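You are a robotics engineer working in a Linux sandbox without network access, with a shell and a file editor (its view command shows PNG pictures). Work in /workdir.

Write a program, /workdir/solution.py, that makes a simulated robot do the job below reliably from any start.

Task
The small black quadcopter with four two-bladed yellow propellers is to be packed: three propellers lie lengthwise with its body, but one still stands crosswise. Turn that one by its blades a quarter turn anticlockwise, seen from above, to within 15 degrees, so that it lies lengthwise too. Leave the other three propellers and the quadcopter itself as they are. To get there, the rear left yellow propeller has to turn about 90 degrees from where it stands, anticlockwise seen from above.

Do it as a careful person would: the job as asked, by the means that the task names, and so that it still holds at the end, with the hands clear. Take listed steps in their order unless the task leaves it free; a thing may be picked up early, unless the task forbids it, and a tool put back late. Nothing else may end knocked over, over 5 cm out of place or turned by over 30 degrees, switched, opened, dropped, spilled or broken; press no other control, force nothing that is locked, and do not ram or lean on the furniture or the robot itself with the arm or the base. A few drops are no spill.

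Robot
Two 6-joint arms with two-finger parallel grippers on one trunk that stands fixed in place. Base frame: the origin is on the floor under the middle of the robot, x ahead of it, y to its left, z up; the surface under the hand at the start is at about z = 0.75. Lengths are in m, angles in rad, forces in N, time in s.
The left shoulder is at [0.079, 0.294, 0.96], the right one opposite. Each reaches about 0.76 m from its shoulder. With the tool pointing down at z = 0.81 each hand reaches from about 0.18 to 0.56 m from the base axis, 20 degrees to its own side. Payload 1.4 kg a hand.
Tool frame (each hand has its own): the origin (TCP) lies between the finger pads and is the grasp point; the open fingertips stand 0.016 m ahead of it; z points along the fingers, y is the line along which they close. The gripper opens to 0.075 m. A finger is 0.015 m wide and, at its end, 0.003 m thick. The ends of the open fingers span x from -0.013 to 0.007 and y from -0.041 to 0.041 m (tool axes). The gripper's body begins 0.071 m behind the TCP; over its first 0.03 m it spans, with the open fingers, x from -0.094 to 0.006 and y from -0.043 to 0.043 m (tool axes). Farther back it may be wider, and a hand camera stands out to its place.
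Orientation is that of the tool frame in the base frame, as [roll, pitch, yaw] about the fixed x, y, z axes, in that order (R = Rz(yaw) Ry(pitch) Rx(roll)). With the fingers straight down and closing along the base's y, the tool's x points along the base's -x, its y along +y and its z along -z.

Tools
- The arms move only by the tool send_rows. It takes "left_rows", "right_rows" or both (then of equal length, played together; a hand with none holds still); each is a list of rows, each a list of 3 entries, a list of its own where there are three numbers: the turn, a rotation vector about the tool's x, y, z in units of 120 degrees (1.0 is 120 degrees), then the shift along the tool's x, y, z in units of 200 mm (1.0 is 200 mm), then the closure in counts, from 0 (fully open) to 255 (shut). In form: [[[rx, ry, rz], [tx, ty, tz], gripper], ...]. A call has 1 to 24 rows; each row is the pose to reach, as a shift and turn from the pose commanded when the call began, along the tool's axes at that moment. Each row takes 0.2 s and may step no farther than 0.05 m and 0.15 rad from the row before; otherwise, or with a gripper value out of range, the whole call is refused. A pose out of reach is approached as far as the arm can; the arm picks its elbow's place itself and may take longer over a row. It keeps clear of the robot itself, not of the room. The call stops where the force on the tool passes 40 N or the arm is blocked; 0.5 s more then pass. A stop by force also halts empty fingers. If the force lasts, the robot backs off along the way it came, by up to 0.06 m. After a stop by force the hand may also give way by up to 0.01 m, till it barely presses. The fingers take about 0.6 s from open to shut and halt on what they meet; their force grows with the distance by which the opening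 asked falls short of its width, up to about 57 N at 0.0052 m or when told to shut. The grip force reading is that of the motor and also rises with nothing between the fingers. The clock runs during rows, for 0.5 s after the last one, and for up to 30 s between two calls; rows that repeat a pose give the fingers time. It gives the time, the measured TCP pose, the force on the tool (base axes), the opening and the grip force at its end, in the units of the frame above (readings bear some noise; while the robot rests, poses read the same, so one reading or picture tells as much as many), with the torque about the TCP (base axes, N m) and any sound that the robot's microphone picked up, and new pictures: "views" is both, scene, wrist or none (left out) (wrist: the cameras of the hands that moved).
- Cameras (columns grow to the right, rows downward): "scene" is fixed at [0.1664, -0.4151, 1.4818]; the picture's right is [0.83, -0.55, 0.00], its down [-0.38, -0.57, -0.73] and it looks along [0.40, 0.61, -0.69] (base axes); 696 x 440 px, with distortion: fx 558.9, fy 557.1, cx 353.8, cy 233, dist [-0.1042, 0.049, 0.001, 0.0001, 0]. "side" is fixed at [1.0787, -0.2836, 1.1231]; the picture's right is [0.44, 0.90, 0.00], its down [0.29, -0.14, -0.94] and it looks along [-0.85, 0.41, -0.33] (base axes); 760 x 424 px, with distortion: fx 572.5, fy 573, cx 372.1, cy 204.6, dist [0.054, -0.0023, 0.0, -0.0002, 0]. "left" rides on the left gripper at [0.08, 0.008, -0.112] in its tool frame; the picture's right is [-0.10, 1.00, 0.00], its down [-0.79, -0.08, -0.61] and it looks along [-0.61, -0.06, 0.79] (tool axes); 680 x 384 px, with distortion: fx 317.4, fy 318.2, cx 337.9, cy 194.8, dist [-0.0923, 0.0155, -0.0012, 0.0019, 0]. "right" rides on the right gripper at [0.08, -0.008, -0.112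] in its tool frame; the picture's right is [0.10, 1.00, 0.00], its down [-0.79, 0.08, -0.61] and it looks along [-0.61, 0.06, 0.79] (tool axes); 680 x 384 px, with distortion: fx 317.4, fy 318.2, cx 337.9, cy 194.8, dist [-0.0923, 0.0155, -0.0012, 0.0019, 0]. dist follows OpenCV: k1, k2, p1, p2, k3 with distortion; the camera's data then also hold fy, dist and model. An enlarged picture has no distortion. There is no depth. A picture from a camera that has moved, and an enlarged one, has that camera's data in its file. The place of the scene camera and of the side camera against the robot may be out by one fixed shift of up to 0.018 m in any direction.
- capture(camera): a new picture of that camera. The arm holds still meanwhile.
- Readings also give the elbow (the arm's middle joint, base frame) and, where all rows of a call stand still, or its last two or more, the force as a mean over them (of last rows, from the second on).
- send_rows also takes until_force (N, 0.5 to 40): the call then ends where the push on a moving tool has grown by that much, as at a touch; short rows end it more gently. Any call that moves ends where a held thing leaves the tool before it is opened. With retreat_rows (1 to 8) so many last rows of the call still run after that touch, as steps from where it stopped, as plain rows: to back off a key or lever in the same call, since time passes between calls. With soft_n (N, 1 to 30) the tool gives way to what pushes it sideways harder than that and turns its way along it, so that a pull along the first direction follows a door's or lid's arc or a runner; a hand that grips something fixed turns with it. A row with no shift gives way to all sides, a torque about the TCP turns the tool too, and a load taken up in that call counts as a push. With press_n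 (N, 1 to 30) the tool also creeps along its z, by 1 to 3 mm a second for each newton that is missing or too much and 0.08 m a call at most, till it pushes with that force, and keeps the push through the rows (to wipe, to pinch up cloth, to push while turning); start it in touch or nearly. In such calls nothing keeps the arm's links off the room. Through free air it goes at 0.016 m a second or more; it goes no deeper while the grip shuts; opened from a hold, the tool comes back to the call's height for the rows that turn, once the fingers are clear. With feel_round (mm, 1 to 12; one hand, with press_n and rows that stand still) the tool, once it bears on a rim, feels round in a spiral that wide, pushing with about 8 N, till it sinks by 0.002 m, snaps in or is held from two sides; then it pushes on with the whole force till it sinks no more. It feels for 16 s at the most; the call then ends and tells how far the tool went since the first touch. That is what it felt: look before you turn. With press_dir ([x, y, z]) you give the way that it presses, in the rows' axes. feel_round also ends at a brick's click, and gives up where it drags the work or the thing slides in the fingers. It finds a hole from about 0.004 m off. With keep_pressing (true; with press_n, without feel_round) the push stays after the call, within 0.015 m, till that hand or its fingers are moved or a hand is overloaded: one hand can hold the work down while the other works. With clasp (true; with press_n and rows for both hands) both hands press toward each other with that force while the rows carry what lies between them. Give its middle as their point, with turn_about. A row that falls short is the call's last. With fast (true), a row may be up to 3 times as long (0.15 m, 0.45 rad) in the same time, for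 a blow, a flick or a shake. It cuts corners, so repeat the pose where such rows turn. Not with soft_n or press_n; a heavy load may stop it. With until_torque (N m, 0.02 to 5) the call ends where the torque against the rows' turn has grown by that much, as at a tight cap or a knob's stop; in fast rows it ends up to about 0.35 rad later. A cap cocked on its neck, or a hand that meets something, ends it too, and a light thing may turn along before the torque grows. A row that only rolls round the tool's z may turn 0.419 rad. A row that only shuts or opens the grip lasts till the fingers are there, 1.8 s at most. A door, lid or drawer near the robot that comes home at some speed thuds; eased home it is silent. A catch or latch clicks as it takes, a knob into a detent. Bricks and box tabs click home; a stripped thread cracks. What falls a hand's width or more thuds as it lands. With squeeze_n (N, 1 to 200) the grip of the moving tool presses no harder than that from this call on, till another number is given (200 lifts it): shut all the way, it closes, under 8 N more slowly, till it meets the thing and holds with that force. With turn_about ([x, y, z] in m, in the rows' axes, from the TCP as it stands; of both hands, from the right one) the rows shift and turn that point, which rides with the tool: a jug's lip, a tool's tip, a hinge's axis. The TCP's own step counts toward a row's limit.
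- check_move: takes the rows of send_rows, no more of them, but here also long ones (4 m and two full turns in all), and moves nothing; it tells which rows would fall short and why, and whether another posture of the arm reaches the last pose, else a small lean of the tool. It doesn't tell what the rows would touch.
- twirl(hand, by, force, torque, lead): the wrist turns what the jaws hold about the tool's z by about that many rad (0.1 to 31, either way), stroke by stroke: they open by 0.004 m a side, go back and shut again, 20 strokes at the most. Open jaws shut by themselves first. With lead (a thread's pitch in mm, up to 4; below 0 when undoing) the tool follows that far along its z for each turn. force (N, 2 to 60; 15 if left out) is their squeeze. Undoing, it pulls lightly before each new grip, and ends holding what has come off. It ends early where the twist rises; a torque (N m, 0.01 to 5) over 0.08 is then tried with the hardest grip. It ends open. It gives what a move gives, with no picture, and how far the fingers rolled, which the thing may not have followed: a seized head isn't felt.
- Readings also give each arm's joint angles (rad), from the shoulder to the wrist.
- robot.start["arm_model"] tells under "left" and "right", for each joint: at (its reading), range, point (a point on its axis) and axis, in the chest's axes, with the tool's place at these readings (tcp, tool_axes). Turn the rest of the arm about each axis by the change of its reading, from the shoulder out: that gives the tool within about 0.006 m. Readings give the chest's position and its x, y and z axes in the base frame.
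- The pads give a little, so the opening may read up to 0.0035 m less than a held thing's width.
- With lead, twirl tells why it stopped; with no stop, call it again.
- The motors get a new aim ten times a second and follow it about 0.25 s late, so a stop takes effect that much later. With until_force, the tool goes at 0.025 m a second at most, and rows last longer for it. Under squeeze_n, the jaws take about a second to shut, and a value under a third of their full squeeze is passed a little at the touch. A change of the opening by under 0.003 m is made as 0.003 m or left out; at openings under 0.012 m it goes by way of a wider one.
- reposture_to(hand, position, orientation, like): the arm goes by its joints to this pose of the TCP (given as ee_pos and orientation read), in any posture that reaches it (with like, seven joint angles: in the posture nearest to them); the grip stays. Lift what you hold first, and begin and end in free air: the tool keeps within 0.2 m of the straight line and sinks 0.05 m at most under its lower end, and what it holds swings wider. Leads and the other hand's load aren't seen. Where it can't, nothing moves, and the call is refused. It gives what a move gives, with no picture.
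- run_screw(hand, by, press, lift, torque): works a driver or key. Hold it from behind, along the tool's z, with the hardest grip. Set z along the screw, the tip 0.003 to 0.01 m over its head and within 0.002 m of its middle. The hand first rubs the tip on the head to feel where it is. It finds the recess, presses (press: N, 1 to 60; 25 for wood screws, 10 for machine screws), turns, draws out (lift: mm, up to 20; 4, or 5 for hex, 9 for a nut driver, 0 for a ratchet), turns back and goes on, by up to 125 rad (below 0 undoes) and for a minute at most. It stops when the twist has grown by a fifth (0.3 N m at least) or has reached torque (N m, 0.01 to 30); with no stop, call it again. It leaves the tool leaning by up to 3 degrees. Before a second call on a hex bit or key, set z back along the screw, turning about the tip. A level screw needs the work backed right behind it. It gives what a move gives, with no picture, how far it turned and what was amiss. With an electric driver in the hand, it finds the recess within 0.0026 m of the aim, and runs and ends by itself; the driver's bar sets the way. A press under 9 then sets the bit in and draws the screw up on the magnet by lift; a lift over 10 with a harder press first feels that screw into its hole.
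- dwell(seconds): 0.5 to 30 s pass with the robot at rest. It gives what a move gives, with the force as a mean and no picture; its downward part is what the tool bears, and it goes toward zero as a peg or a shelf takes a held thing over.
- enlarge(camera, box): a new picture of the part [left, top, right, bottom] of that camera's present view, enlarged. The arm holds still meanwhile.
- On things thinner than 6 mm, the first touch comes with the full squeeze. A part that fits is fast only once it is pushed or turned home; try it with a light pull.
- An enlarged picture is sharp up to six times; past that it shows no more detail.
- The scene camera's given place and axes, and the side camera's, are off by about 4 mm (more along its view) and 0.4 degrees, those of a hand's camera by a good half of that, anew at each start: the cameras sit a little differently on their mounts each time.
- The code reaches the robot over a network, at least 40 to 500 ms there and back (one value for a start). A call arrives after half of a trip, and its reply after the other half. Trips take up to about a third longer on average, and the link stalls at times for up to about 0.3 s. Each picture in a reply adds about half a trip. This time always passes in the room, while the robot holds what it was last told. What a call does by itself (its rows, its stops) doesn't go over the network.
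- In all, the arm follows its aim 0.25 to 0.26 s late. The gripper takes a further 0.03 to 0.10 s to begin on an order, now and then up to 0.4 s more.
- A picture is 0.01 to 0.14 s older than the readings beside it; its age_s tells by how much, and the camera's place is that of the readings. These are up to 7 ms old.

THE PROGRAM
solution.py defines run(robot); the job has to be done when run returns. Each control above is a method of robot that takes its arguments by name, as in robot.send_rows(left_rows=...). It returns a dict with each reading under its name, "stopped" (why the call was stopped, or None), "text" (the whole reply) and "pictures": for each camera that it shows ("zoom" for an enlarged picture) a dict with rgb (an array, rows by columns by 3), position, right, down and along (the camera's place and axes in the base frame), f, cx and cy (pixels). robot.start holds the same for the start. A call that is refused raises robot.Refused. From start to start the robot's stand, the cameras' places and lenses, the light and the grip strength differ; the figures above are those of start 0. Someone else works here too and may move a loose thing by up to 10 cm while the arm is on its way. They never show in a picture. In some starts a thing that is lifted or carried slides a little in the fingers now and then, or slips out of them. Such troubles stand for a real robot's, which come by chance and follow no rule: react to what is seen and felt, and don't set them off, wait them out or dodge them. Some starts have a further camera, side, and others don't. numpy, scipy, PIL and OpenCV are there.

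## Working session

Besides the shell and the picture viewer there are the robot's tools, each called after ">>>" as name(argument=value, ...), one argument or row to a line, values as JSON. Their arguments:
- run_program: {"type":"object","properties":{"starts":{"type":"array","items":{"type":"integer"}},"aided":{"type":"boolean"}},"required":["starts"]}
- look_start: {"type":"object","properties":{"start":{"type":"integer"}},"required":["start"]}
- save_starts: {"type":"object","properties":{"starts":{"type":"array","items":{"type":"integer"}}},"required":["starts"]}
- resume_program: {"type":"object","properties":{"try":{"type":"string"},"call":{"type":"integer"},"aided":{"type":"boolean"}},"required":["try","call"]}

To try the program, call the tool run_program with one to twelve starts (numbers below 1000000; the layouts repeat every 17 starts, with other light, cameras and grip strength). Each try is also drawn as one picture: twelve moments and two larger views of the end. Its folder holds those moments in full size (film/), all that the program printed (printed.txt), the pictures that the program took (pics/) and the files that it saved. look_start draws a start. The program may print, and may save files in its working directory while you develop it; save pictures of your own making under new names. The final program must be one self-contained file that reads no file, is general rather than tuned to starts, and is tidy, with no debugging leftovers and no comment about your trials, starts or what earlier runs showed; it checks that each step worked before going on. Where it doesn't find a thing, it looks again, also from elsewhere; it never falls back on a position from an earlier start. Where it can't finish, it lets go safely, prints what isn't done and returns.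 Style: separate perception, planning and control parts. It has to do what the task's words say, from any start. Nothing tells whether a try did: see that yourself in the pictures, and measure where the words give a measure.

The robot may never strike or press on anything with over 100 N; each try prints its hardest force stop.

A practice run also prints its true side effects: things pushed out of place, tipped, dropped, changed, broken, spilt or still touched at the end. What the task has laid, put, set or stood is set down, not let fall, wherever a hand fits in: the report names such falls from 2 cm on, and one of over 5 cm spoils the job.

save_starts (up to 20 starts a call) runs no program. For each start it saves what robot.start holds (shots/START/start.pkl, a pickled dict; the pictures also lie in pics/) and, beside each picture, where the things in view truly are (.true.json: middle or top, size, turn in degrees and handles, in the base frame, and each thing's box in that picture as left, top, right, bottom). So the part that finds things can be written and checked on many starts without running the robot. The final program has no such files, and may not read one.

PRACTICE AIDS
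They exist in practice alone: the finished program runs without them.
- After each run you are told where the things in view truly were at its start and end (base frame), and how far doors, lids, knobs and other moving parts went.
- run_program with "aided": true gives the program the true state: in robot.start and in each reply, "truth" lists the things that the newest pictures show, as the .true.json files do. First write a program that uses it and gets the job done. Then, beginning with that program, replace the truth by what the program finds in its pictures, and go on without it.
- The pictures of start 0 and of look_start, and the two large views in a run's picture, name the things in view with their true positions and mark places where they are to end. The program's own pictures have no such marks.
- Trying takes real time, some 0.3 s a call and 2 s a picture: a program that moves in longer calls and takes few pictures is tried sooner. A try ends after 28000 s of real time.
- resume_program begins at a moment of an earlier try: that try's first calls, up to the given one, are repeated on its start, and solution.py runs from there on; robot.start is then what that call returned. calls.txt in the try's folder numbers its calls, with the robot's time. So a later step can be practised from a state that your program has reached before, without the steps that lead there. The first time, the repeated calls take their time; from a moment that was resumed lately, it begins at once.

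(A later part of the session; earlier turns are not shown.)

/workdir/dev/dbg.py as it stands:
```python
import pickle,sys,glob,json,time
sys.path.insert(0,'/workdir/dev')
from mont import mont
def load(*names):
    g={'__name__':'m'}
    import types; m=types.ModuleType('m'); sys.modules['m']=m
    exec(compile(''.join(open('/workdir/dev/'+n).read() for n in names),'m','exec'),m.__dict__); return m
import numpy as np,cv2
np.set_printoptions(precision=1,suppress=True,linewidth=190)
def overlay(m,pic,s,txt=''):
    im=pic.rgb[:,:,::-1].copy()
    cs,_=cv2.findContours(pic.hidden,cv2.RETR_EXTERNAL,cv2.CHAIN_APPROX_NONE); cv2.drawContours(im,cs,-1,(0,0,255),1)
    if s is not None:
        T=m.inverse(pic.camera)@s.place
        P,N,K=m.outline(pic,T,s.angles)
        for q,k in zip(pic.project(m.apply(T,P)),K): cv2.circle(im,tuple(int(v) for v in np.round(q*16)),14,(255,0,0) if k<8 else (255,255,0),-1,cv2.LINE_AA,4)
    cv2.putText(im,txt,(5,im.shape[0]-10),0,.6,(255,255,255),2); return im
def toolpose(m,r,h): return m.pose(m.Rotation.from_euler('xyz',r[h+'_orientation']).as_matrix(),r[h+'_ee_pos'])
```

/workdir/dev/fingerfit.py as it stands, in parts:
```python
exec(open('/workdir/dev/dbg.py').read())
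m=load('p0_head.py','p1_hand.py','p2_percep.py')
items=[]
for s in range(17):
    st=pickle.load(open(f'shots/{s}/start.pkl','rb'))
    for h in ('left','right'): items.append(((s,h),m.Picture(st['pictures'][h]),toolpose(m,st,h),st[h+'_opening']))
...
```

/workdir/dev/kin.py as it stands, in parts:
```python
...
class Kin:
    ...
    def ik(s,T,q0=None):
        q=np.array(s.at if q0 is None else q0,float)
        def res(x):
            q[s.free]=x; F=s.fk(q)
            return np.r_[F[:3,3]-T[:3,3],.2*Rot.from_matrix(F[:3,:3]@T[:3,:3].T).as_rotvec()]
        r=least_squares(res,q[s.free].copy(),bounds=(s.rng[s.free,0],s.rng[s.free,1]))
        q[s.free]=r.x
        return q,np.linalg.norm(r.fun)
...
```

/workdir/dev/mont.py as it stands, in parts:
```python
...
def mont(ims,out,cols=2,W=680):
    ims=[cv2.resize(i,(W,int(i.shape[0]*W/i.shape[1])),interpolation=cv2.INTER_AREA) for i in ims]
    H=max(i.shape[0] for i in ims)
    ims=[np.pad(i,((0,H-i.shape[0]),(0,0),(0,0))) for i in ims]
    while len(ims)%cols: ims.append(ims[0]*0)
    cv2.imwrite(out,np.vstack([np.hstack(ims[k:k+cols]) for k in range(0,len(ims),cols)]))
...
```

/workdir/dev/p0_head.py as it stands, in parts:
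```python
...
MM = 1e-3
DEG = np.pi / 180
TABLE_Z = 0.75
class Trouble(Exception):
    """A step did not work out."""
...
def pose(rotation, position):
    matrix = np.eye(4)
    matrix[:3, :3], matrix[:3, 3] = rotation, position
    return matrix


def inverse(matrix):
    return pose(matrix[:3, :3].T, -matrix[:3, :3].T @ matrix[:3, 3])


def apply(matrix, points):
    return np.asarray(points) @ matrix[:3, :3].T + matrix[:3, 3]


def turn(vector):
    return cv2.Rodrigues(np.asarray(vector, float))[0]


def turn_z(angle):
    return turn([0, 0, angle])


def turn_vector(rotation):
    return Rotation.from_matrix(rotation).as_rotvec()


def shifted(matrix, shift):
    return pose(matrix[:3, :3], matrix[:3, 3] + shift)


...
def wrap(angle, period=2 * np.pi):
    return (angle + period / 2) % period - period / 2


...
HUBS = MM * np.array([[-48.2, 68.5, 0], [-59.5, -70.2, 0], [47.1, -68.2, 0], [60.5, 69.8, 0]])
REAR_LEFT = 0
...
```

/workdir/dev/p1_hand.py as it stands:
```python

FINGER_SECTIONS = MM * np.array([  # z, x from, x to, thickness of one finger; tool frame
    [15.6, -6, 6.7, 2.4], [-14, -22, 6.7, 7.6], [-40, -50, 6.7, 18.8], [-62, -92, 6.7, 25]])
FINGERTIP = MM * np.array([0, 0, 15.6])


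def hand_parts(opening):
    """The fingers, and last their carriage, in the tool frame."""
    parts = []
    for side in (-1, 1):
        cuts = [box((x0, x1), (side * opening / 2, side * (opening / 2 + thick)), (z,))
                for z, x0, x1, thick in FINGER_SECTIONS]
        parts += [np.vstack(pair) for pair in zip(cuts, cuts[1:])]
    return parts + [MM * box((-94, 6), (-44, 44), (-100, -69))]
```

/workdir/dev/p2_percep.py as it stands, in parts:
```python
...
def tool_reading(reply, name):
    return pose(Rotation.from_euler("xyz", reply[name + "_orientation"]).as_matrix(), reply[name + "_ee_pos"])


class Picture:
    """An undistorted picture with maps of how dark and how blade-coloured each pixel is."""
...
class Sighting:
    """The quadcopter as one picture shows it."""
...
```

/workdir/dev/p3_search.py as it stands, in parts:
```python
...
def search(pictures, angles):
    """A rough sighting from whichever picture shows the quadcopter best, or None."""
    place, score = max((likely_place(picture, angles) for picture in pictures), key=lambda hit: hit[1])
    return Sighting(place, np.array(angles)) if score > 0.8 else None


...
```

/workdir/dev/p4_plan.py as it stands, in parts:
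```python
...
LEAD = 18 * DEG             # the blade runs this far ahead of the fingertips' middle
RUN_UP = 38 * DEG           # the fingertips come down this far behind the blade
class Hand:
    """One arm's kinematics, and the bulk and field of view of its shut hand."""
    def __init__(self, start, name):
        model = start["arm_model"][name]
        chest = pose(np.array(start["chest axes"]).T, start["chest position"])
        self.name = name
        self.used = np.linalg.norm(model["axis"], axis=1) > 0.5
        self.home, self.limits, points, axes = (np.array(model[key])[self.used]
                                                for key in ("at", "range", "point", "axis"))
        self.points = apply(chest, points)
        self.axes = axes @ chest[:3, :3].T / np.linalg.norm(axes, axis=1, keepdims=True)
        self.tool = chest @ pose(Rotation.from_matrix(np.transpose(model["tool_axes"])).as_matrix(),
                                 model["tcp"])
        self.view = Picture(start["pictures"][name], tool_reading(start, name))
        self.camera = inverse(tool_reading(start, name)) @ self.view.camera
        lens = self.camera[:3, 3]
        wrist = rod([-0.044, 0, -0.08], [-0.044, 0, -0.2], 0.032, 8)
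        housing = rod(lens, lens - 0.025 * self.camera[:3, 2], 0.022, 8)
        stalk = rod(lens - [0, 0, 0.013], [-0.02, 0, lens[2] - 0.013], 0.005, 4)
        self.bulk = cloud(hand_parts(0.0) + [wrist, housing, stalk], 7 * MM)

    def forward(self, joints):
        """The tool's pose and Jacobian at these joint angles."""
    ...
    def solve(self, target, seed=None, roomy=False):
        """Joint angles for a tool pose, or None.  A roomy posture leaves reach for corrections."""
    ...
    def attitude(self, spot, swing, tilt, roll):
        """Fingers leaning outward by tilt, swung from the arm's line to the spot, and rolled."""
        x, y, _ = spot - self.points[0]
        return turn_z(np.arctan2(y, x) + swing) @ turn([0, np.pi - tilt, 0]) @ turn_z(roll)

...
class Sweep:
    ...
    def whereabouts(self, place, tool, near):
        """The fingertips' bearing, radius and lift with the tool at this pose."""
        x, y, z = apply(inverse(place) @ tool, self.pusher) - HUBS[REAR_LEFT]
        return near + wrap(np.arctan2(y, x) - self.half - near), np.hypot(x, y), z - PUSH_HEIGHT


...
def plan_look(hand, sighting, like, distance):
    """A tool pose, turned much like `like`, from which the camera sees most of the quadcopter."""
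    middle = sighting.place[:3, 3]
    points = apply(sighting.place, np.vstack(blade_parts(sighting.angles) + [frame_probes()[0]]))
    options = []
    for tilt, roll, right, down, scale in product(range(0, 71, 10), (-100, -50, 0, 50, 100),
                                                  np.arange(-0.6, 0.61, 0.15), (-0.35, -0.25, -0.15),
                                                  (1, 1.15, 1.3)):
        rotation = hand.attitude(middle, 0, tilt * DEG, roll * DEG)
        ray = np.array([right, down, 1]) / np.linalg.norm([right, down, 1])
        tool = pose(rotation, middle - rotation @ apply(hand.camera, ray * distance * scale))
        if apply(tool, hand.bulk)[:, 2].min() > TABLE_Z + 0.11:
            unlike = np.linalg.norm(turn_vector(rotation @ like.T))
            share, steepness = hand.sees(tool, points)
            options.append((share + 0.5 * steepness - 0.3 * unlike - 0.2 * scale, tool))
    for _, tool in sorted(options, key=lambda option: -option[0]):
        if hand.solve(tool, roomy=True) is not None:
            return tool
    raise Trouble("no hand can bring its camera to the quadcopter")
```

View /tmp/m0.png

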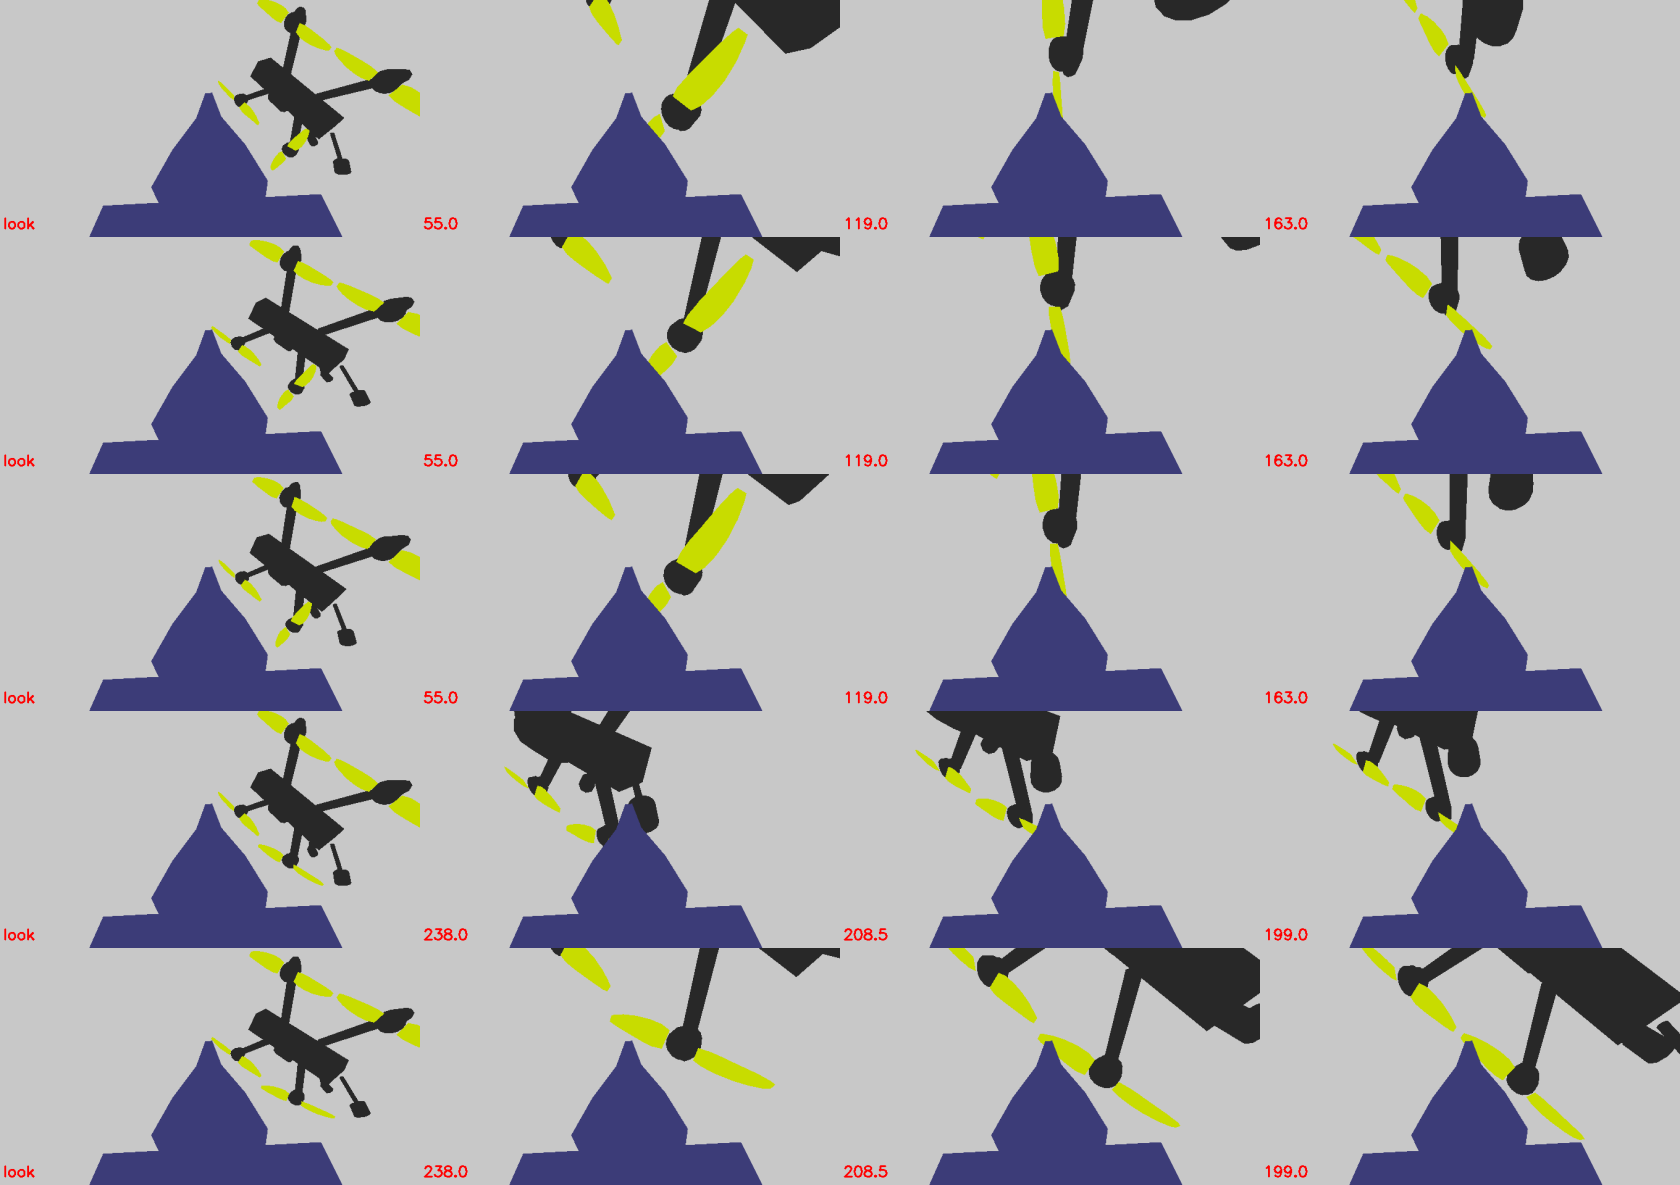

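```bash
cd /workdir; cat > dev/p5_control.py <<'EOF'
# ------------------------------------------------------------------------------------ control

class Arm:
    """Moves one arm with its fingers shut, and makes up for the friction of its joints."""
    SLACK = 1e-3 * np.array([2.5, 9, 5, 5, 2.5, 1])     # how far a moving joint trails its aim
    SHUT = 255

    def __init__(self, robot, name):
        self.robot, self.name, self.hand = robot, name, Hand(robot.start, name)
        self.read(robot.start)
        self.home = self.tool
        self.aim, self.aim_joints, self.sag = self.tool, self.joints, np.zeros(6)

    def read(self, reply):
        self.tool = tool_reading(reply, self.name)
        self.joints = np.array(reply[self.name + "_joint angles"])[self.hand.used]

    def postures(self, tools, pace):
        """Joint angles, one for each row, that lead through the tool poses."""
        path = [self.joints]
        for tool in tools:
            goal = self.hand.solve(tool, path[-1])
            if goal is None:
                raise Trouble("a pose is out of the arm's reach")
            poses = [self.hand.forward(joints)[0] for joints in np.linspace(path[-1], goal, 11)]
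            steps = [inverse(a) @ b for a, b in zip(poses, poses[1:])]
            rows = 10 * max(max(np.linalg.norm(step[:3, 3]) / pace,
                                np.linalg.norm(turn_vector(step[:3, :3])) / 0.09) for step in steps)
            path += list(np.linspace(path[-1], goal, 2 + int(rows))[1:])
        return path[1:]

    def move(self, *tools, pace=25 * MM, look=False):
        """Go through the tool poses, `pace` a row; with look, return the hand camera's picture."""
        aims, joints, aim, last_way = [], self.joints, self.aim_joints, np.zeros(6)
        for posture in self.postures(tools, pace):
            way = np.sign(posture - joints) * (np.abs(posture - joints) > 1e-3)
            aim = np.where(way, posture + self.sag + way * self.SLACK, aim)
            joints = np.where(way, posture, joints)
            last_way = np.where(way, way, last_way)
            aims.append(aim)
        aims += [aim] * 2
        before = self.joints
        for k in range(0, len(aims), 24):
            reply = self.send(aims[k:k + 24], look and k + 24 >= len(aims))
        lag = aim - self.joints
        sliding = (self.joints - before) * last_way > 3e-3
        self.sag = np.where(sliding, lag - last_way * self.SLACK,
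                            np.clip(self.sag, lag - self.SLACK, lag + self.SLACK)).clip(-0.03, 0.03)
        if look:
            return Picture(reply["pictures"][self.name], self.tool)

    def send(self, aims, look):
        tools = [self.hand.forward(aim)[0] for aim in aims]
        steps = [inverse(self.aim) @ tool for tool in tools]
        rows = [[(turn_vector(step[:3, :3]) / (120 * DEG)).tolist(), (step[:3, 3] / 0.2).tolist(), self.SHUT]
                for step in steps]
        reply = self.robot.send_rows(**{self.name + "_rows": rows}, views="wrist" if look else "none")
        self.read(reply)
        if reply["stopped"] or np.linalg.norm(self.tool[:3, 3] - tools[-1][:3, 3]) > 0.04:
            self.aim, self.aim_joints, self.sag = self.tool, self.joints, np.zeros(6)
            raise Trouble(f"the {self.name} arm fell short ({reply['stopped']})")
        self.aim, self.aim_joints = tools[-1], aims[-1]
        return reply

    def rise(self):
        """Lift the fingertips straight up, clear of the quadcopter."""
        gap = TABLE_Z + 0.11 - self.tool[2, 3]
        if gap > 0:
            self.move(shifted(self.tool, [0, 0, gap]), pace=10 * MM)

    def park(self):
        if np.linalg.norm(self.tool[:3, 3] - self.home[:3, 3]) > 0.03:
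            self.rise()
            self.move(self.home)


# ------------------------------------------------------------------------------------ the job

STROKE = 20 * DEG
CLOSE_ENOUGH = 7 * DEG


class Job:
    def __init__(self, robot):
        self.robot = robot
        self.arms = {name: Arm(robot, name) for name in ("left", "right")}
        self.arm = self.arms["left"]
        self.sighting = None

    def take(self, name):
        """Work on with this arm, the other being out of the way."""
        if name != self.arm.name:
            self.arm.park()
            self.arm = self.arms[name]

    def take_nearer(self, spot):
        self.take(min(self.arms, key=lambda name: np.linalg.norm(self.arms[name].hand.points[1] - spot)))

    def survey(self, angles):
        """Look for the quadcopter anew: with the fixed cameras, then from above the table."""
        for x, y in ((0.6, 0.05), (0.6, -0.2), (0.55, 0.3), (0.4, 0.05), (0.45, -0.4)):
            guess = Sighting(pose(np.eye(3), [x, y, TABLE_Z]), angles)
            self.take_nearer(guess.place[:3, 3])
            pictures = [self.arm.move(plan_look(self.arm.hand, guess, None, 0.36), look=True)]
            pictures += [Picture(self.robot.capture(camera=name)["pictures"][name])
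                         for name in self.robot.start["pictures"] if name not in self.arms]
            found = search(pictures, angles)
            if found:
                return found
        raise Trouble("the quadcopter is nowhere to be seen")

    def find(self):
        angles = np.array([90, 0, 0, 0]) * DEG
        start = self.robot.start
        pictures = [Picture(shot, tool_reading(start, name), start[name + "_opening"])
                    if name in self.arms else Picture(shot) for name, shot in start["pictures"].items()]
        self.sighting = search(pictures, angles) or self.survey(angles)
        self.take_nearer(apply(self.sighting.place, HUBS[REAR_LEFT]))

    def inspect(self, like):
        """Measure the whole quadcopter from above, with the hand turned much like `like`."""
        for distance in (0.22, 0.22, 0.26, 0.2, 0.3):
            picture = self.arm.move(plan_look(self.arm.hand, self.sighting, like, distance), look=True)
            rough = search([picture], self.sighting.angles)
            fine = rough and measure(picture, rough, 4 * DEG, 20 * MM)
            self.sighting = fine or rough or self.survey(self.sighting.angles)
            if fine and sum(seen >= 12 for seen in fine.blade_seen) >= 3:
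                return
        raise Trouble("the quadcopter could not be measured")

    def step(self, sweep, bearing, lift, pace, expected=None):
        """Bring the fingertips to a place on their arc and look; returns their true bearing."""
        picture = self.arm.move(sweep.tool(self.sighting.place, bearing, lift), pace=pace, look=True)
        guess = Sighting(self.sighting.place, self.sighting.angles.copy())
        if expected is not None:
            guess.angles[REAR_LEFT] = expected
        spreads = (1.5 * DEG, 8 * MM) if lift > 0.04 else (0.5 * DEG, 3 * MM)
        sighting = measure(picture, guess, *spreads)
        if sighting is None:
            raise Trouble("the propeller is not where it was expected")
        self.sighting = sighting
        return sweep.whereabouts(sighting.place, self.arm.tool, bearing)

    def push(self, sweep, goal):
        """Come down behind the blade, push it round stroke by stroke, and back off."""
        sense = sweep.sense
        landing = self.sighting.angles[REAR_LEFT] - sense * RUN_UP
        for lift, pace in ((65, 20), (28, 10), (12, 5), (0, 4)):
            bearing, _, _ = self.step(sweep, landing, lift * MM, pace * MM)
        for _ in range(12):
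            angle = self.sighting.angles[REAR_LEFT]
            rest = sense * (goal - angle)
            if rest < 2.5 * DEG:
                break
            if sense * (angle - bearing) < 0:
                raise Trouble("the blade does not follow the fingertips")
            bearing += sense * min(rest, STROKE)
            expected = sense * max(sense * angle, sense * bearing + LEAD)
            bearing, _, _ = self.step(sweep, bearing, 0, 3 * MM, expected)
        behind = bearing - sense * 14 * DEG
        self.arm.move(*(sweep.tool(self.sighting.place, behind, lift) for lift in (4 * MM, 65 * MM)),
                      pace=5 * MM)

    def work(self):
        self.find()
        like = None
        self.inspect(like)
        first = self.sighting.angles.copy()
        quarter = first[REAR_LEFT] + 90 * DEG
        goal = quarter - wrap(quarter, np.pi) / 2
        for _ in range(6):
            sweep = plan_sweep([self.arm.hand], self.sighting, goal)
            try:
                self.push(sweep, goal)
            except Trouble as trouble:
                print("Starting over:", trouble)
                self.arm.rise()
            self.inspect(sweep.rotation)
            if abs(self.sighting.angles[REAR_LEFT] - goal) < CLOSE_ENOUGH:
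                return self.sighting.angles - first
        raise Trouble("the propeller did not come to lie lengthwise")


def run(robot):
    job = Job(robot)
    try:
        turned = job.work()
        print(f"Done: the rear left propeller has turned by {turned[REAR_LEFT] / DEG:.0f} degrees.")
    except (Trouble, robot.Refused) as trouble:
        print("The rear left propeller is not known to lie lengthwise:", trouble)
    try:
        job.arm.park()
    except (Trouble, robot.Refused) as trouble:
        print("The hand could not be parked:", trouble)
EOF
python - <<'EOF'
s=open('/workdir/dev/p4_plan.py').read()
s=s.replace('''    middle = sighting.place[:3, 3]
''','''    middle = sighting.place[:3, 3]
    if like is None:
        side = np.cross(middle - hand.points[0], sighting.place[:3, :3] @ HUBS[REAR_LEFT])[2]
        like = hand.attitude(middle, 0, 45 * DEG, -np.copysign(100 * DEG, side))
''')
open('/workdir/dev/p4_plan.py','w').write(s)
EOF
cat > dev/p9_debug.py <<'EOF'


import pickle
np.set_printoptions(precision=1,suppress=True,linewidth=200)
LOG=[]
_measure=measure
def measure(picture,guess,*a):
    g=Sighting(guess.place.copy(),guess.angles.copy()); s=_measure(picture,guess,*a)
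    LOG.append(dict(rgb=picture.rgb,camera=picture.camera,f=picture.focal,c=picture.centre,hidden=np.packbits(picture.hidden),guess=(g.place,g.angles),args=a,fit=None if s is None else dict(s.__dict__,angles=s.angles.copy())))
    if s is None: print('M none'); return s
    d=inverse(g.place)@s.place
    print('M hub',(apply(s.place,HUBS[0])*1000).round(),'d',(apply(d,HUBS[0])-HUBS[0])*1000,'rot',turn_vector(s.place[:3,:3]@turn_z(np.pi/4))/DEG,'ang',(s.angles/DEG).round(),'fm %.2f/%d bm %.2f/%d'%(s.frame_match,s.frame_seen,s.blade_match[0],s.blade_seen[0]))
    return s
_step=Job.step
def step(self,sweep,bearing,lift,*a):
    r=_step(self,sweep,bearing,lift,*a); LOG[-1]['tool']=self.arm.tool
    print('  S want %.0f %.0f got %.1f r %.1f z %.1f lead %.1f'%(bearing/DEG,lift/MM,r[0]/DEG,r[1]/MM,r[2]/MM,(self.sighting.angles[0]-r[0])/DEG),'sag',(self.arm.sag*1000).round())
    return r
Job.step=step
_ps=plan_sweep
def plan_sweep(*a):
    sw=_ps(*a); R=sw.rotation; z=R[:,2]; tilt=np.arccos(-z[2]); hd=np.arctan2(z[1],z[0]); roll=turn_vector((turn_z(hd)@turn([0,np.pi-tilt,0])).T@R)[2]
    print('PLAN',sw.hand.name,np.degrees([hd,tilt,roll,sw.half]),sw.sense); return sw
_run=run
def run(robot):
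    try: _run(robot)
    finally: pickle.dump(LOG,open('log.pkl','wb'))
EOF
cat > dev/build.sh <<'EOF'
cd /workdir/dev; cat p0_head.py p1_hand.py p2_percep.py p3_search.py p4_plan.py p5_control.py "$@" > ../solution.py; python -c "import ast;ast.parse(open('/workdir/solution.py').read())"
EOF
cat > dev/show.py <<'EOF'
exec(open('/workdir/dev/dbg.py').read())
m=load('p0_head.py','p1_hand.py','p2_percep.py','p3_search.py')
def logpic(e):
    C=e['camera']; p=m.Picture(dict(rgb=e['rgb'],f=e['f'],cx=e['c'][0],cy=e['c'][1],right=C[:3,0],down=C[:3,1],along=C[:3,2],position=C[:3,3]))
    p.hidden=np.unpackbits(e['hidden'])[:p.hidden.size].reshape(p.hidden.shape); return p
if __name__=='__main__':
    L=pickle.load(open(sys.argv[1]+'/log.pkl','rb')); ims=[]
    for k in ([int(a) for a in sys.argv[2:]] or range(len(L))):
        e=L[k]; s=m.Sighting(**e['fit']) if e['fit'] else m.Sighting(*e['guess'])
        ims.append(overlay(m,logpic(e),s,f"{k} {'' if e['fit'] else 'FAILED'} {np.degrees(s.angles[0]):.0f}"))
    mont(ims,'/tmp/m0.png',3 if len(ims)>4 else 2,600 if len(ims)>4 else 900)
EOF
sh dev/build.sh p9_debug.py
cat > /tmp/t2.py <<'EOF'
exec(open('/workdir/dev/dbg.py').read())
m=load('p0_head.py','p1_hand.py','p2_percep.py','p3_search.py','p4_plan.py','p5_control.py')
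class R: pass
for s in range(17):
    r=R(); r.start=pickle.load(open(f'shots/{s}/start.pkl','rb')); j=m.Job(r); j.find(); a=j.arm
    L=m.plan_look(a.hand,j.sighting,None,.22); P=a.postures([L],.025); T=[a.hand.forward(q)[0] for q in P]
    o=j.arms['right']; ob=m.apply(o.tool,o.hand.bulk)[::10]
    print(s,a.name,a.tool[:3,3]*1000,o.tool[:3,3]*1000,'look',L[:3,3]*1000,len(P),'minz %.0f'%(1000*min(m.apply(t,a.hand.bulk)[:,2].min() for t in T)),'gap %.0f'%(1000*min(np.linalg.norm(m.apply(t,a.hand.bulk)[::10,None]-ob,axis=2).min() for t in T)))
EOF
python /tmp/t2.py
```

```text
0 left [342.  198.7 966.3] [ 304.8 -133.1  995.6] look [641.9 -77.5 916.1] 19 minz 903 gap 98
1 left [299.  147.2 965.6] [ 307.9 -127.   999.3] look [594.8 -53.3 916.7] 17 minz 899 gap 65
2 right [ 303.  -140.3  966.1] [ 303.  -140.3  966.1] look [654.  -91.7 889.5] 25 minz 875 gap 1
3 left [343.3 189.2 966.1] [ 318.3 -104.1  966.6] look [654.5 -70.1 916.8] 19 minz 903 gap 62
4 left [348.7 182.9 966.4] [319.1 -95.8 967.1] look [576.6 -67.9 886.4] 18 minz 872 gap 52
5 right [ 296.7 -151.8  965.6] [ 296.7 -151.8  965.6] look [660.5 -87.2 888.4] 25 minz 874 gap 2
6 left [348.8 182.4 965.8] [ 308.1 -126.   966.2] look [650.8 -69.9 886.6] 19 minz 874 gap 75
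7 left [292.3 161.3 988.6] [ 312.  -115.8  966.4] look [593.5 -61.1 916.8] 18 minz 904 gap 32
8 left [346.5 189.6 966.3] [ 299.4 -146.6  989.4] look [600.6 -87.9 916.9] 18 minz 898 gap 77
9 left [310.9 118.  966.8] [ 305.6 -130.6  966. ] look [659.1 -61.7 916.7] 19 minz 904 gap 43
10 left [303.5 135.8 965.9] [ 252.1 -107.9 1014.4] look [576.7 -79.8 886.5] 18 minz 874 gap 88
11 left [303.7 134.4 966. ] [ 258.9  -88.5 1009.9] look [ 608.  -100.4  885.9] 19 minz 873 gap 68
12 left [304.7 133.5 988.5] [ 308.  -124.1  966.2] look [604.6 -99.7 916.8] 18 minz 904 gap 14
13 right [ 311.2 -119.2  966.5] [ 311.2 -119.2  966.5] look [662.  -89.4 888.7] 25 minz 875 gap 1
14 left [317.5 110.7 966.8] [257.1 -89.2 995.9] look [608.9 -99.3 886.9] 18 minz 874 gap 50
15 left [301.3 139.7 966.4] [ 315.4 -105.9  966.1] look [625.1 -92.3 917. ] 19 minz 904 gap 13
16 right [ 258.   -84.3 1010.5] [ 258.   -84.3 1010.5] look [ 669.7 -105.6  888.9] 26 minz 875 gap 2
```

```bash
cd /workdir; python - <<'EOF'
s=open('/workdir/dev/p5_control.py').read()
s=s.replace('''        self.home = self.tool
''','')
s=s.replace('''        if np.linalg.norm(self.tool[:3, 3] - self.home[:3, 3]) > 0.03:
            self.rise()
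            self.move(self.home)
''','''        """Wait high up in front of the own shoulder, out of the other arm's way."""
        if np.linalg.norm(self.tool[:3, 3] - self.hand.rest[:3, 3]) > 0.04:
            self.rise()
            self.move(self.hand.rest)
''')
s=s.replace('''        if name != self.arm.name:
            self.arm.park()
            self.arm = self.arms[name]
''','''        for arm in self.arms.values():
            if arm.name != name:
                arm.park()
        self.arm = self.arms[name]
''')
s=s.replace('''        self.take_nearer(apply(self.sighting.place, HUBS[REAR_LEFT]))
''','''        sweep = plan_sweep([arm.hand for arm in self.arms.values()], self.sighting, np.pi)
        self.take(sweep.hand.name)
''')
open('/workdir/dev/p5_control.py','w').write(s)
s=open('/workdir/dev/p4_plan.py').read()
s=s.replace('''        self.view = Picture(''','''        x, y, _ = self.tool[:3, 3] - self.points[0]
        ahead = turn_z(-np.arctan2(y, x))
        self.rest = pose(ahead, self.points[0] - ahead @ self.points[0]) @ self.tool
        self.view = Picture(''')
open('/workdir/dev/p4_plan.py','w').write(s)
EOF
sh dev/build.sh p9_debug.py
```

```text
(no output)
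```

>>> run_program(
  starts=[1],
)

```text
start 1: the program ran to its end; ended at 20 s after 5 calls; force stops 0; side effects: small prop is still touched; picture: runs/005_start1/film.png
truly, at the start (base frame, m): rear left yellow propeller middle [0.623, 0.043, 0.767], turned to 0.0 degrees (shut 0.0, open 360.0); sponge middle [0.219, -0.262, 0.766]; rear right yellow propeller middle [0.516, -0.048, 0.767], turned to 31.0 degrees (shut 0.0, open 360.0); front right yellow propeller middle [0.593, -0.122, 0.767], turned to 357.0 degrees (shut 0.0, open 360.0); front right bare motor middle [0.479, -0.386, 0.771], turned to -0.0 degrees (shut 0.0, open 360.0); small quadcopter middle [0.597, -0.03, 0.78], turned 135.0 degrees; cleaning dish middle [0.113, -0.368, 0.763], turned 135.0 degrees
truly, at the end (base frame, m): rear left yellow propeller middle [0.623, 0.043, 0.767], turned to 0.0 degrees (shut 0.0, open 360.0); front left yellow propeller middle [0.7, -0.034, 0.767], turned to 335.0 degrees (shut 0.0, open 360.0); small quadcopter middle [0.597, -0.03, 0.78], turned 135.0 degrees; rear right yellow propeller middle [0.516, -0.048, 0.767], turned to 31.0 degrees (shut 0.0, open 360.0); front right yellow propeller middle [0.593, -0.122, 0.767], turned to 357.0 degrees (shut 0.0, open 360.0); front right bare motor middle [0.479, -0.386, 0.771], turned to -0.0 degrees (shut 0.0, open 360.0); sponge middle [0.219, -0.262, 0.766]; front left bare motor middle [0.404, -0.534, 0.771], turned to 0.0 degrees (shut 0.0, open 360.0); fourth head strap link middle [0.691, -0.286, 0.762], turned to -0.0 degrees (shut -60.0, open 60.0); third head strap link middle [0.658, -0.289, 0.762], turned to -0.0 degrees (shut -60.0, open 60.0); bare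 quadcopter middle [0.515, -0.497, 0.78], turned 153.0 degrees; cleaning dish middle [0.113, -0.368, 0.763], turned 135.0 degrees; fifth head strap link middle [0.721, -0.306, 0.762], turned to -0.0 degrees (shut -60.0, open 60.0); second head strap link middle [0.646, -0.319, 0.762], turned to -0.0 degrees (shut -60.0, open 60.0); spiral cable wrap middle [0.677, -0.325, 0.756], turned 67.0 degrees; rear right bare motor middle [0.613, -0.454, 0.771], turned to -0.0 degrees (shut 0.0, open 360.0)
truly, parts that move: rear left yellow propeller turns from 0 (shut) to 360 (open) degrees: 0 at the start, 0 to 0 on the way, 0 at the end; rear right yellow propeller turns from 0 (shut) to 360 (open) degrees: 31 at the start, 31 to 31 on the way, 31 at the end; front right yellow propeller turns from 0 (shut) to 360 (open) degrees: 357 at the start, 357 to 357 on the way, 357 at the end; front right bare motor turns from 0 (shut) to 360 (open) degrees: -0 at the start, -0 to -0 on the way, -0 at the end; front left bare motor turns from 0 (shut) to 360 (open) degrees: 0 at the start, 0 to 0 on the way, 0 at the end; second head strap link turns from -60 (shut) to 60 (open) degrees: -0 at the start, -0 to -0 on the way, -0 at the end; rear right bare motor turns from 0 (shut) to 360 (open) degrees: -0 at the start, -0 to -0 on the way, -0 at the end; third head strap link turns from -60 (shut) to 60 (open) degrees: -0 at the start, -0 to -0 on the way, -0 at the end
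PLAN left [ -22.8   35.  -105.     0. ] 1.0
M hub [613.  41. 738.] d [ -1.9 -11.9  17.7] rot [-1.1  5.   1.2] ang [92. -1. -1.  1.] fm 0.62/187 bm 0.89/24
PLAN left [ -25.1   29.  -105.     0. ] 1.0
M hub [621.  43. 746.] d [4.  6.2 9. ] rot [-2.   5.8  1.5] ang [94. -1. -1.  0.] fm 0.45/58 bm 0.86/65
  S want 54 65 got 47.1 r 33.8 z 57.4 lead 47.0 sag [ -1. -14.  25. -13.  -4.   2.]
M hub [629.  42. 750.] d [6.4 4.6 5. ] rot [-2.4  5.7  1.8] ang [94. -1. -1.  0.] fm 0.44/54 bm 0.85/66
  S want 54 28 got 58.1 r 33.1 z 28.9 lead 35.6 sag [ 2.  6.  4. -1. -2. -2.]
M none
Starting over: the propeller is not where it was expected
The rear left propeller is not known to lie lengthwise: a pose is out of the arm's reach
The hand could not be parked: a pose is out of the arm's reach
```

```bash
cd /workdir; python dev/show.py runs/005_start1; cat runs/005_start1/calls.txt
```

```text
1 6.8 s send_rows
2 11.4 s send_rows
3 15.8 s send_rows
4 17.8 s send_rows
5 19.8 s send_rows
```

View /tmp/m0.png

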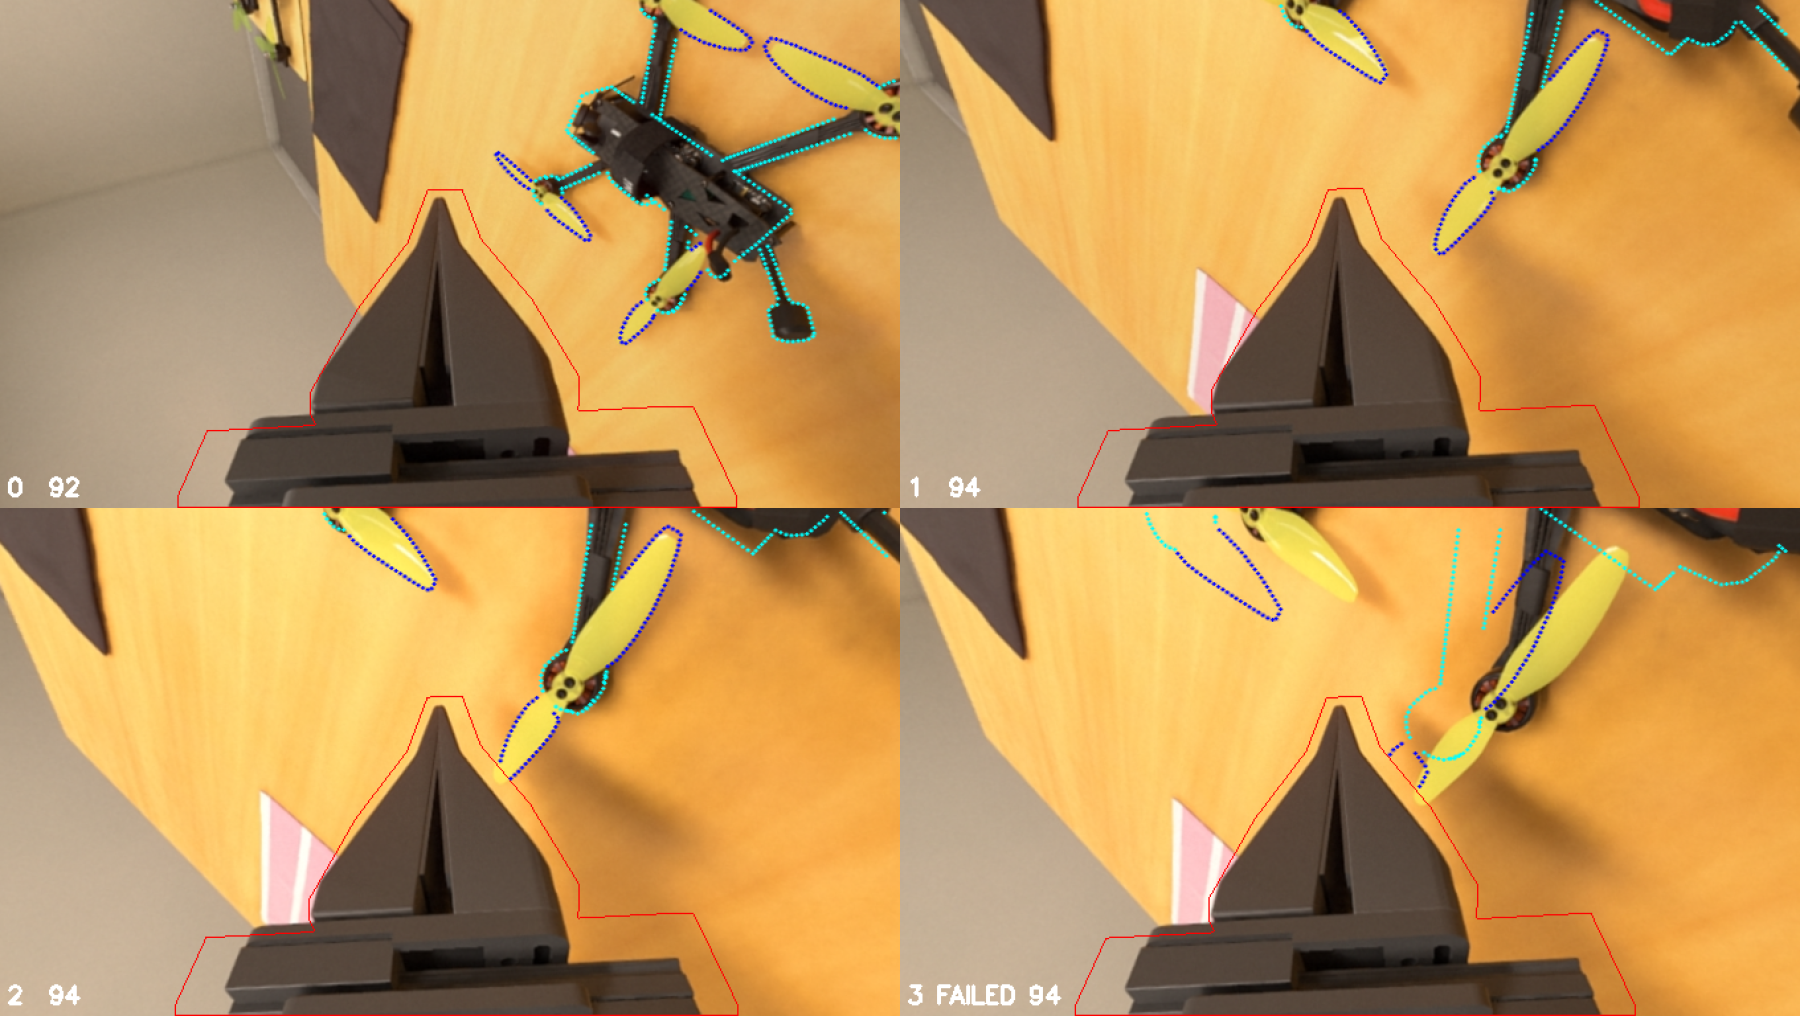

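View /workdir/runs/005_start1/film.png

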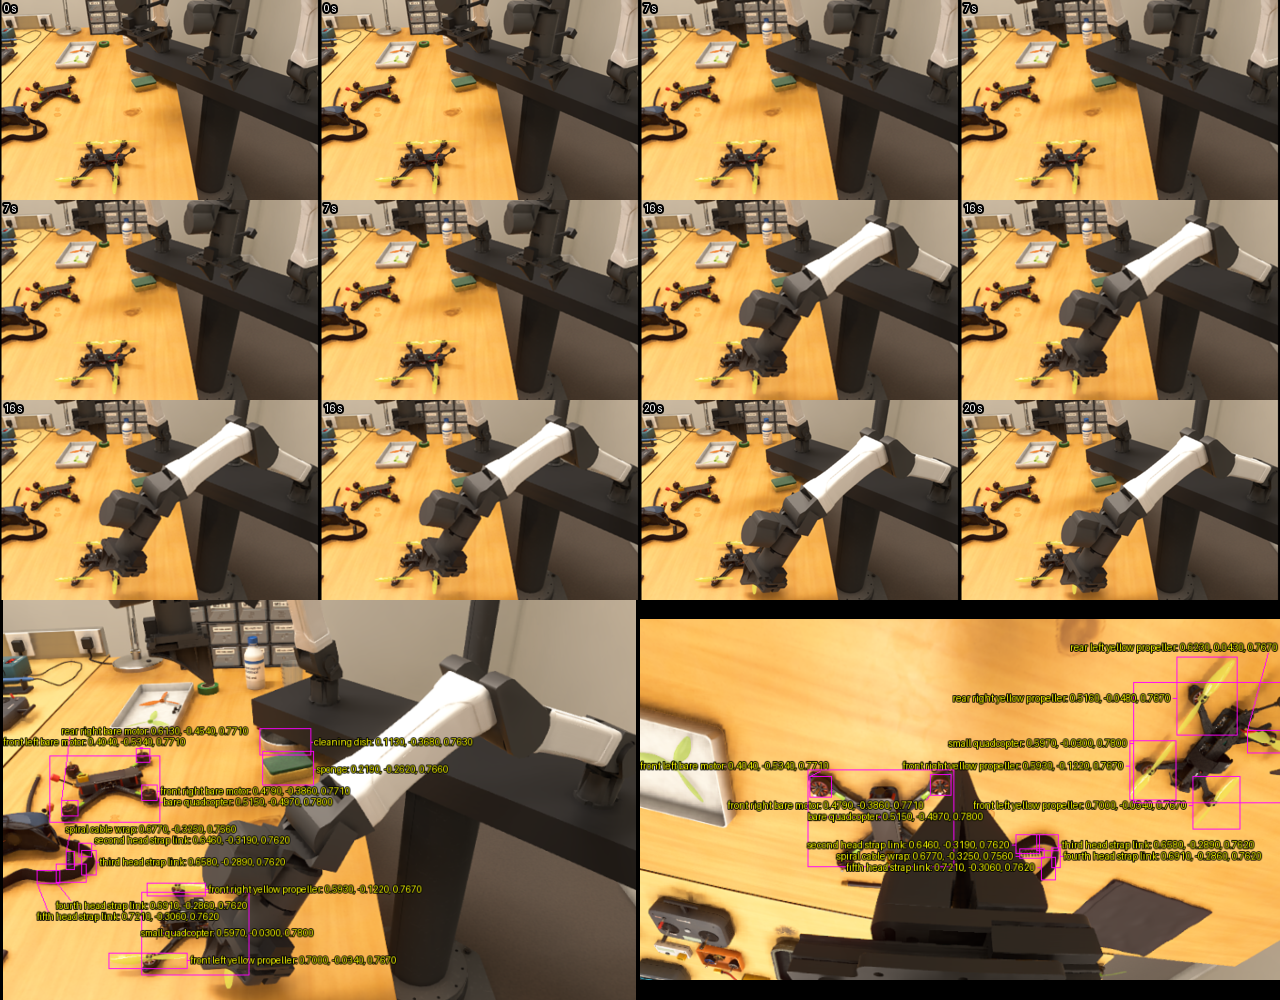

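```bash
cd /workdir; cat > /tmp/t2.py <<'EOF'
exec(open('/workdir/dev/show.py').read().split("if __name__")[0])
m=load('p0_head.py','p1_hand.py','p2_percep.py','p3_search.py','p4_plan.py')
st=pickle.load(open('shots/1/start.pkl','rb')); h=m.Hand(st,'left'); print(h.limits, h.points*1000)
L=pickle.load(open('runs/005_start1/log.pkl','rb'))
Dt=m.pose(m.turn_z(-np.pi/4),[.6078,-.0405,.75])
for e in L:
    p=logpic(e); tool=p.camera@m.inverse(h.camera)
    h.limits[2,0]=-1
    from kin import Kin
    q,_=Kin(st,'left').ik(tool)
    if e['fit']: s=m.Sighting(**e['fit'])
    else:
        best=None
        for dx in (0,.01,.02):
          for dy in (-.01,0,.01):
            g=m.Sighting(m.shifted(e['guess'][0],[dx,dy,0]),e['guess'][1].copy()); s=m.measure(p,g,.03,.02)
            if s and (best is None or s.frame_seen>best.frame_seen): best=s
        s=best; cv2.imwrite('/tmp/m0.png',overlay(m,p,s))
    true=Dt@m.inverse(s.place)@tool
    print('q',np.round(q*1000),'read tcp',tool[:3,3]*1000,'true tcp',true[:3,3]*1000,'rot',np.degrees(m.turn_vector(true[:3,:3]@tool[:3,:3].T)),'tip-hub',(m.apply(m.inverse(s.place)@tool,m.FINGERTIP)-m.HUBS[0])*1000)
    print('     true q',np.round(1000*(Kin(st,'left').ik(true,q)[0]-q)))
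EOF
python /tmp/t2.py
```

```text
[[-2.6  3. ]
 [-1.5  2.1]
 [ 0.   3.1]
 [-1.5  1.5]
 [ 0.   3.1]
 [-2.1  2.1]] [[  60.1  300.1  919.2]
 [  77.7  290.6  960.1]
 [ 122.6  266.4 1219.1]
 [ 344.4  146.9 1205.9]
 [ 378.8  128.4 1131.6]
 [ 343.8  147.2 1096.6]]
q [ 511.  809.    0. 1312.  156. 1558. 1729.] read tcp [594.3 -51.7 914.7] true tcp [586.4 -53.8 922.8] rot [ 1.1 -5.  -1.2] tip-hub [ 54.5 -89.5 163.5]
     true q [  18.  -55.    0.  107. -120.   34.  -49.]
q [ 319. 1273.    0.  575.  777. 1524. 1730.] read tcp [659.3  48.2 824.5] true tcp [652.8  43.2 832.1] rot [ 2.  -5.8 -1.5] tip-hub [28.8 26.4 69.2]
     true q [  24. -159.    0.  318. -242.   55.  -37.]
q [ 306. 1314.    0.  592.  721. 1508. 1722.] read tcp [662.7  53.2 800.1] true tcp [651.2  49.7 803.4] rot [ 2.4 -5.7 -1.8] tip-hub [23.  29.7 40.5]
     true q [  25. -174.    0.  365. -270.   57.  -42.]Traceback (most recent call last):
  File "/tmp/t2.py", line 19, in <module>
    true=Dt@m.inverse(s.place)@tool
                      ^^^^^^^
AttributeError: 'NoneType' object has no attribute 'place'
```

```bash
cd /workdir; sed -i 's/for dx in (0,.01,.02)/for dx in (-.02,-.01,0,.01,.02)/; s/for dy in (-.01,0,.01)/for dy in (-.02,-.01,0,.01,.02)/' /tmp/t2.py; python /tmp/t2.py | tail -2; ls runs/005_start1/pics; cat runs/005_start1/pics/005_left.json; cat runs/005_start1/pics/004_left.json
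```

```text
q [ 310. 1455.    0.  415.  790. 1503. 1719.] read tcp [662.   49.8 769. ] true tcp [661.6  44.3 799.6] rot [ 1.5 -9.3 -2. ] tip-hub [34.6 33.3 36.9]
     true q [  22. -267.    0.  479. -357.   57.  -51.]
000_left.json
000_left.png
000_right.json
000_right.png
000_scene.json
000_scene.png
000_side.json
000_side.png
003_left.json
003_left.png
004_left.json
004_left.png
006_left.json
006_left.png
007_left.json
007_left.png
{"position": [0.5856, -0.0061, 0.9272], "right": [-0.8459, 0.2142, -0.4885], "down": [-0.0525, 0.8779, 0.4759], "along": [0.5308, 0.4283, -0.7314], "f": 317.4, "cx": 337.9, "cy": 194.8, "fy": 318.2, "dist": [-0.0923, 0.0155, -0.0012, 0.0019, 0], "model": "radial", "age_s": 0.041}cat: runs/005_start1/pics/005_left.json: No such file or directory
```

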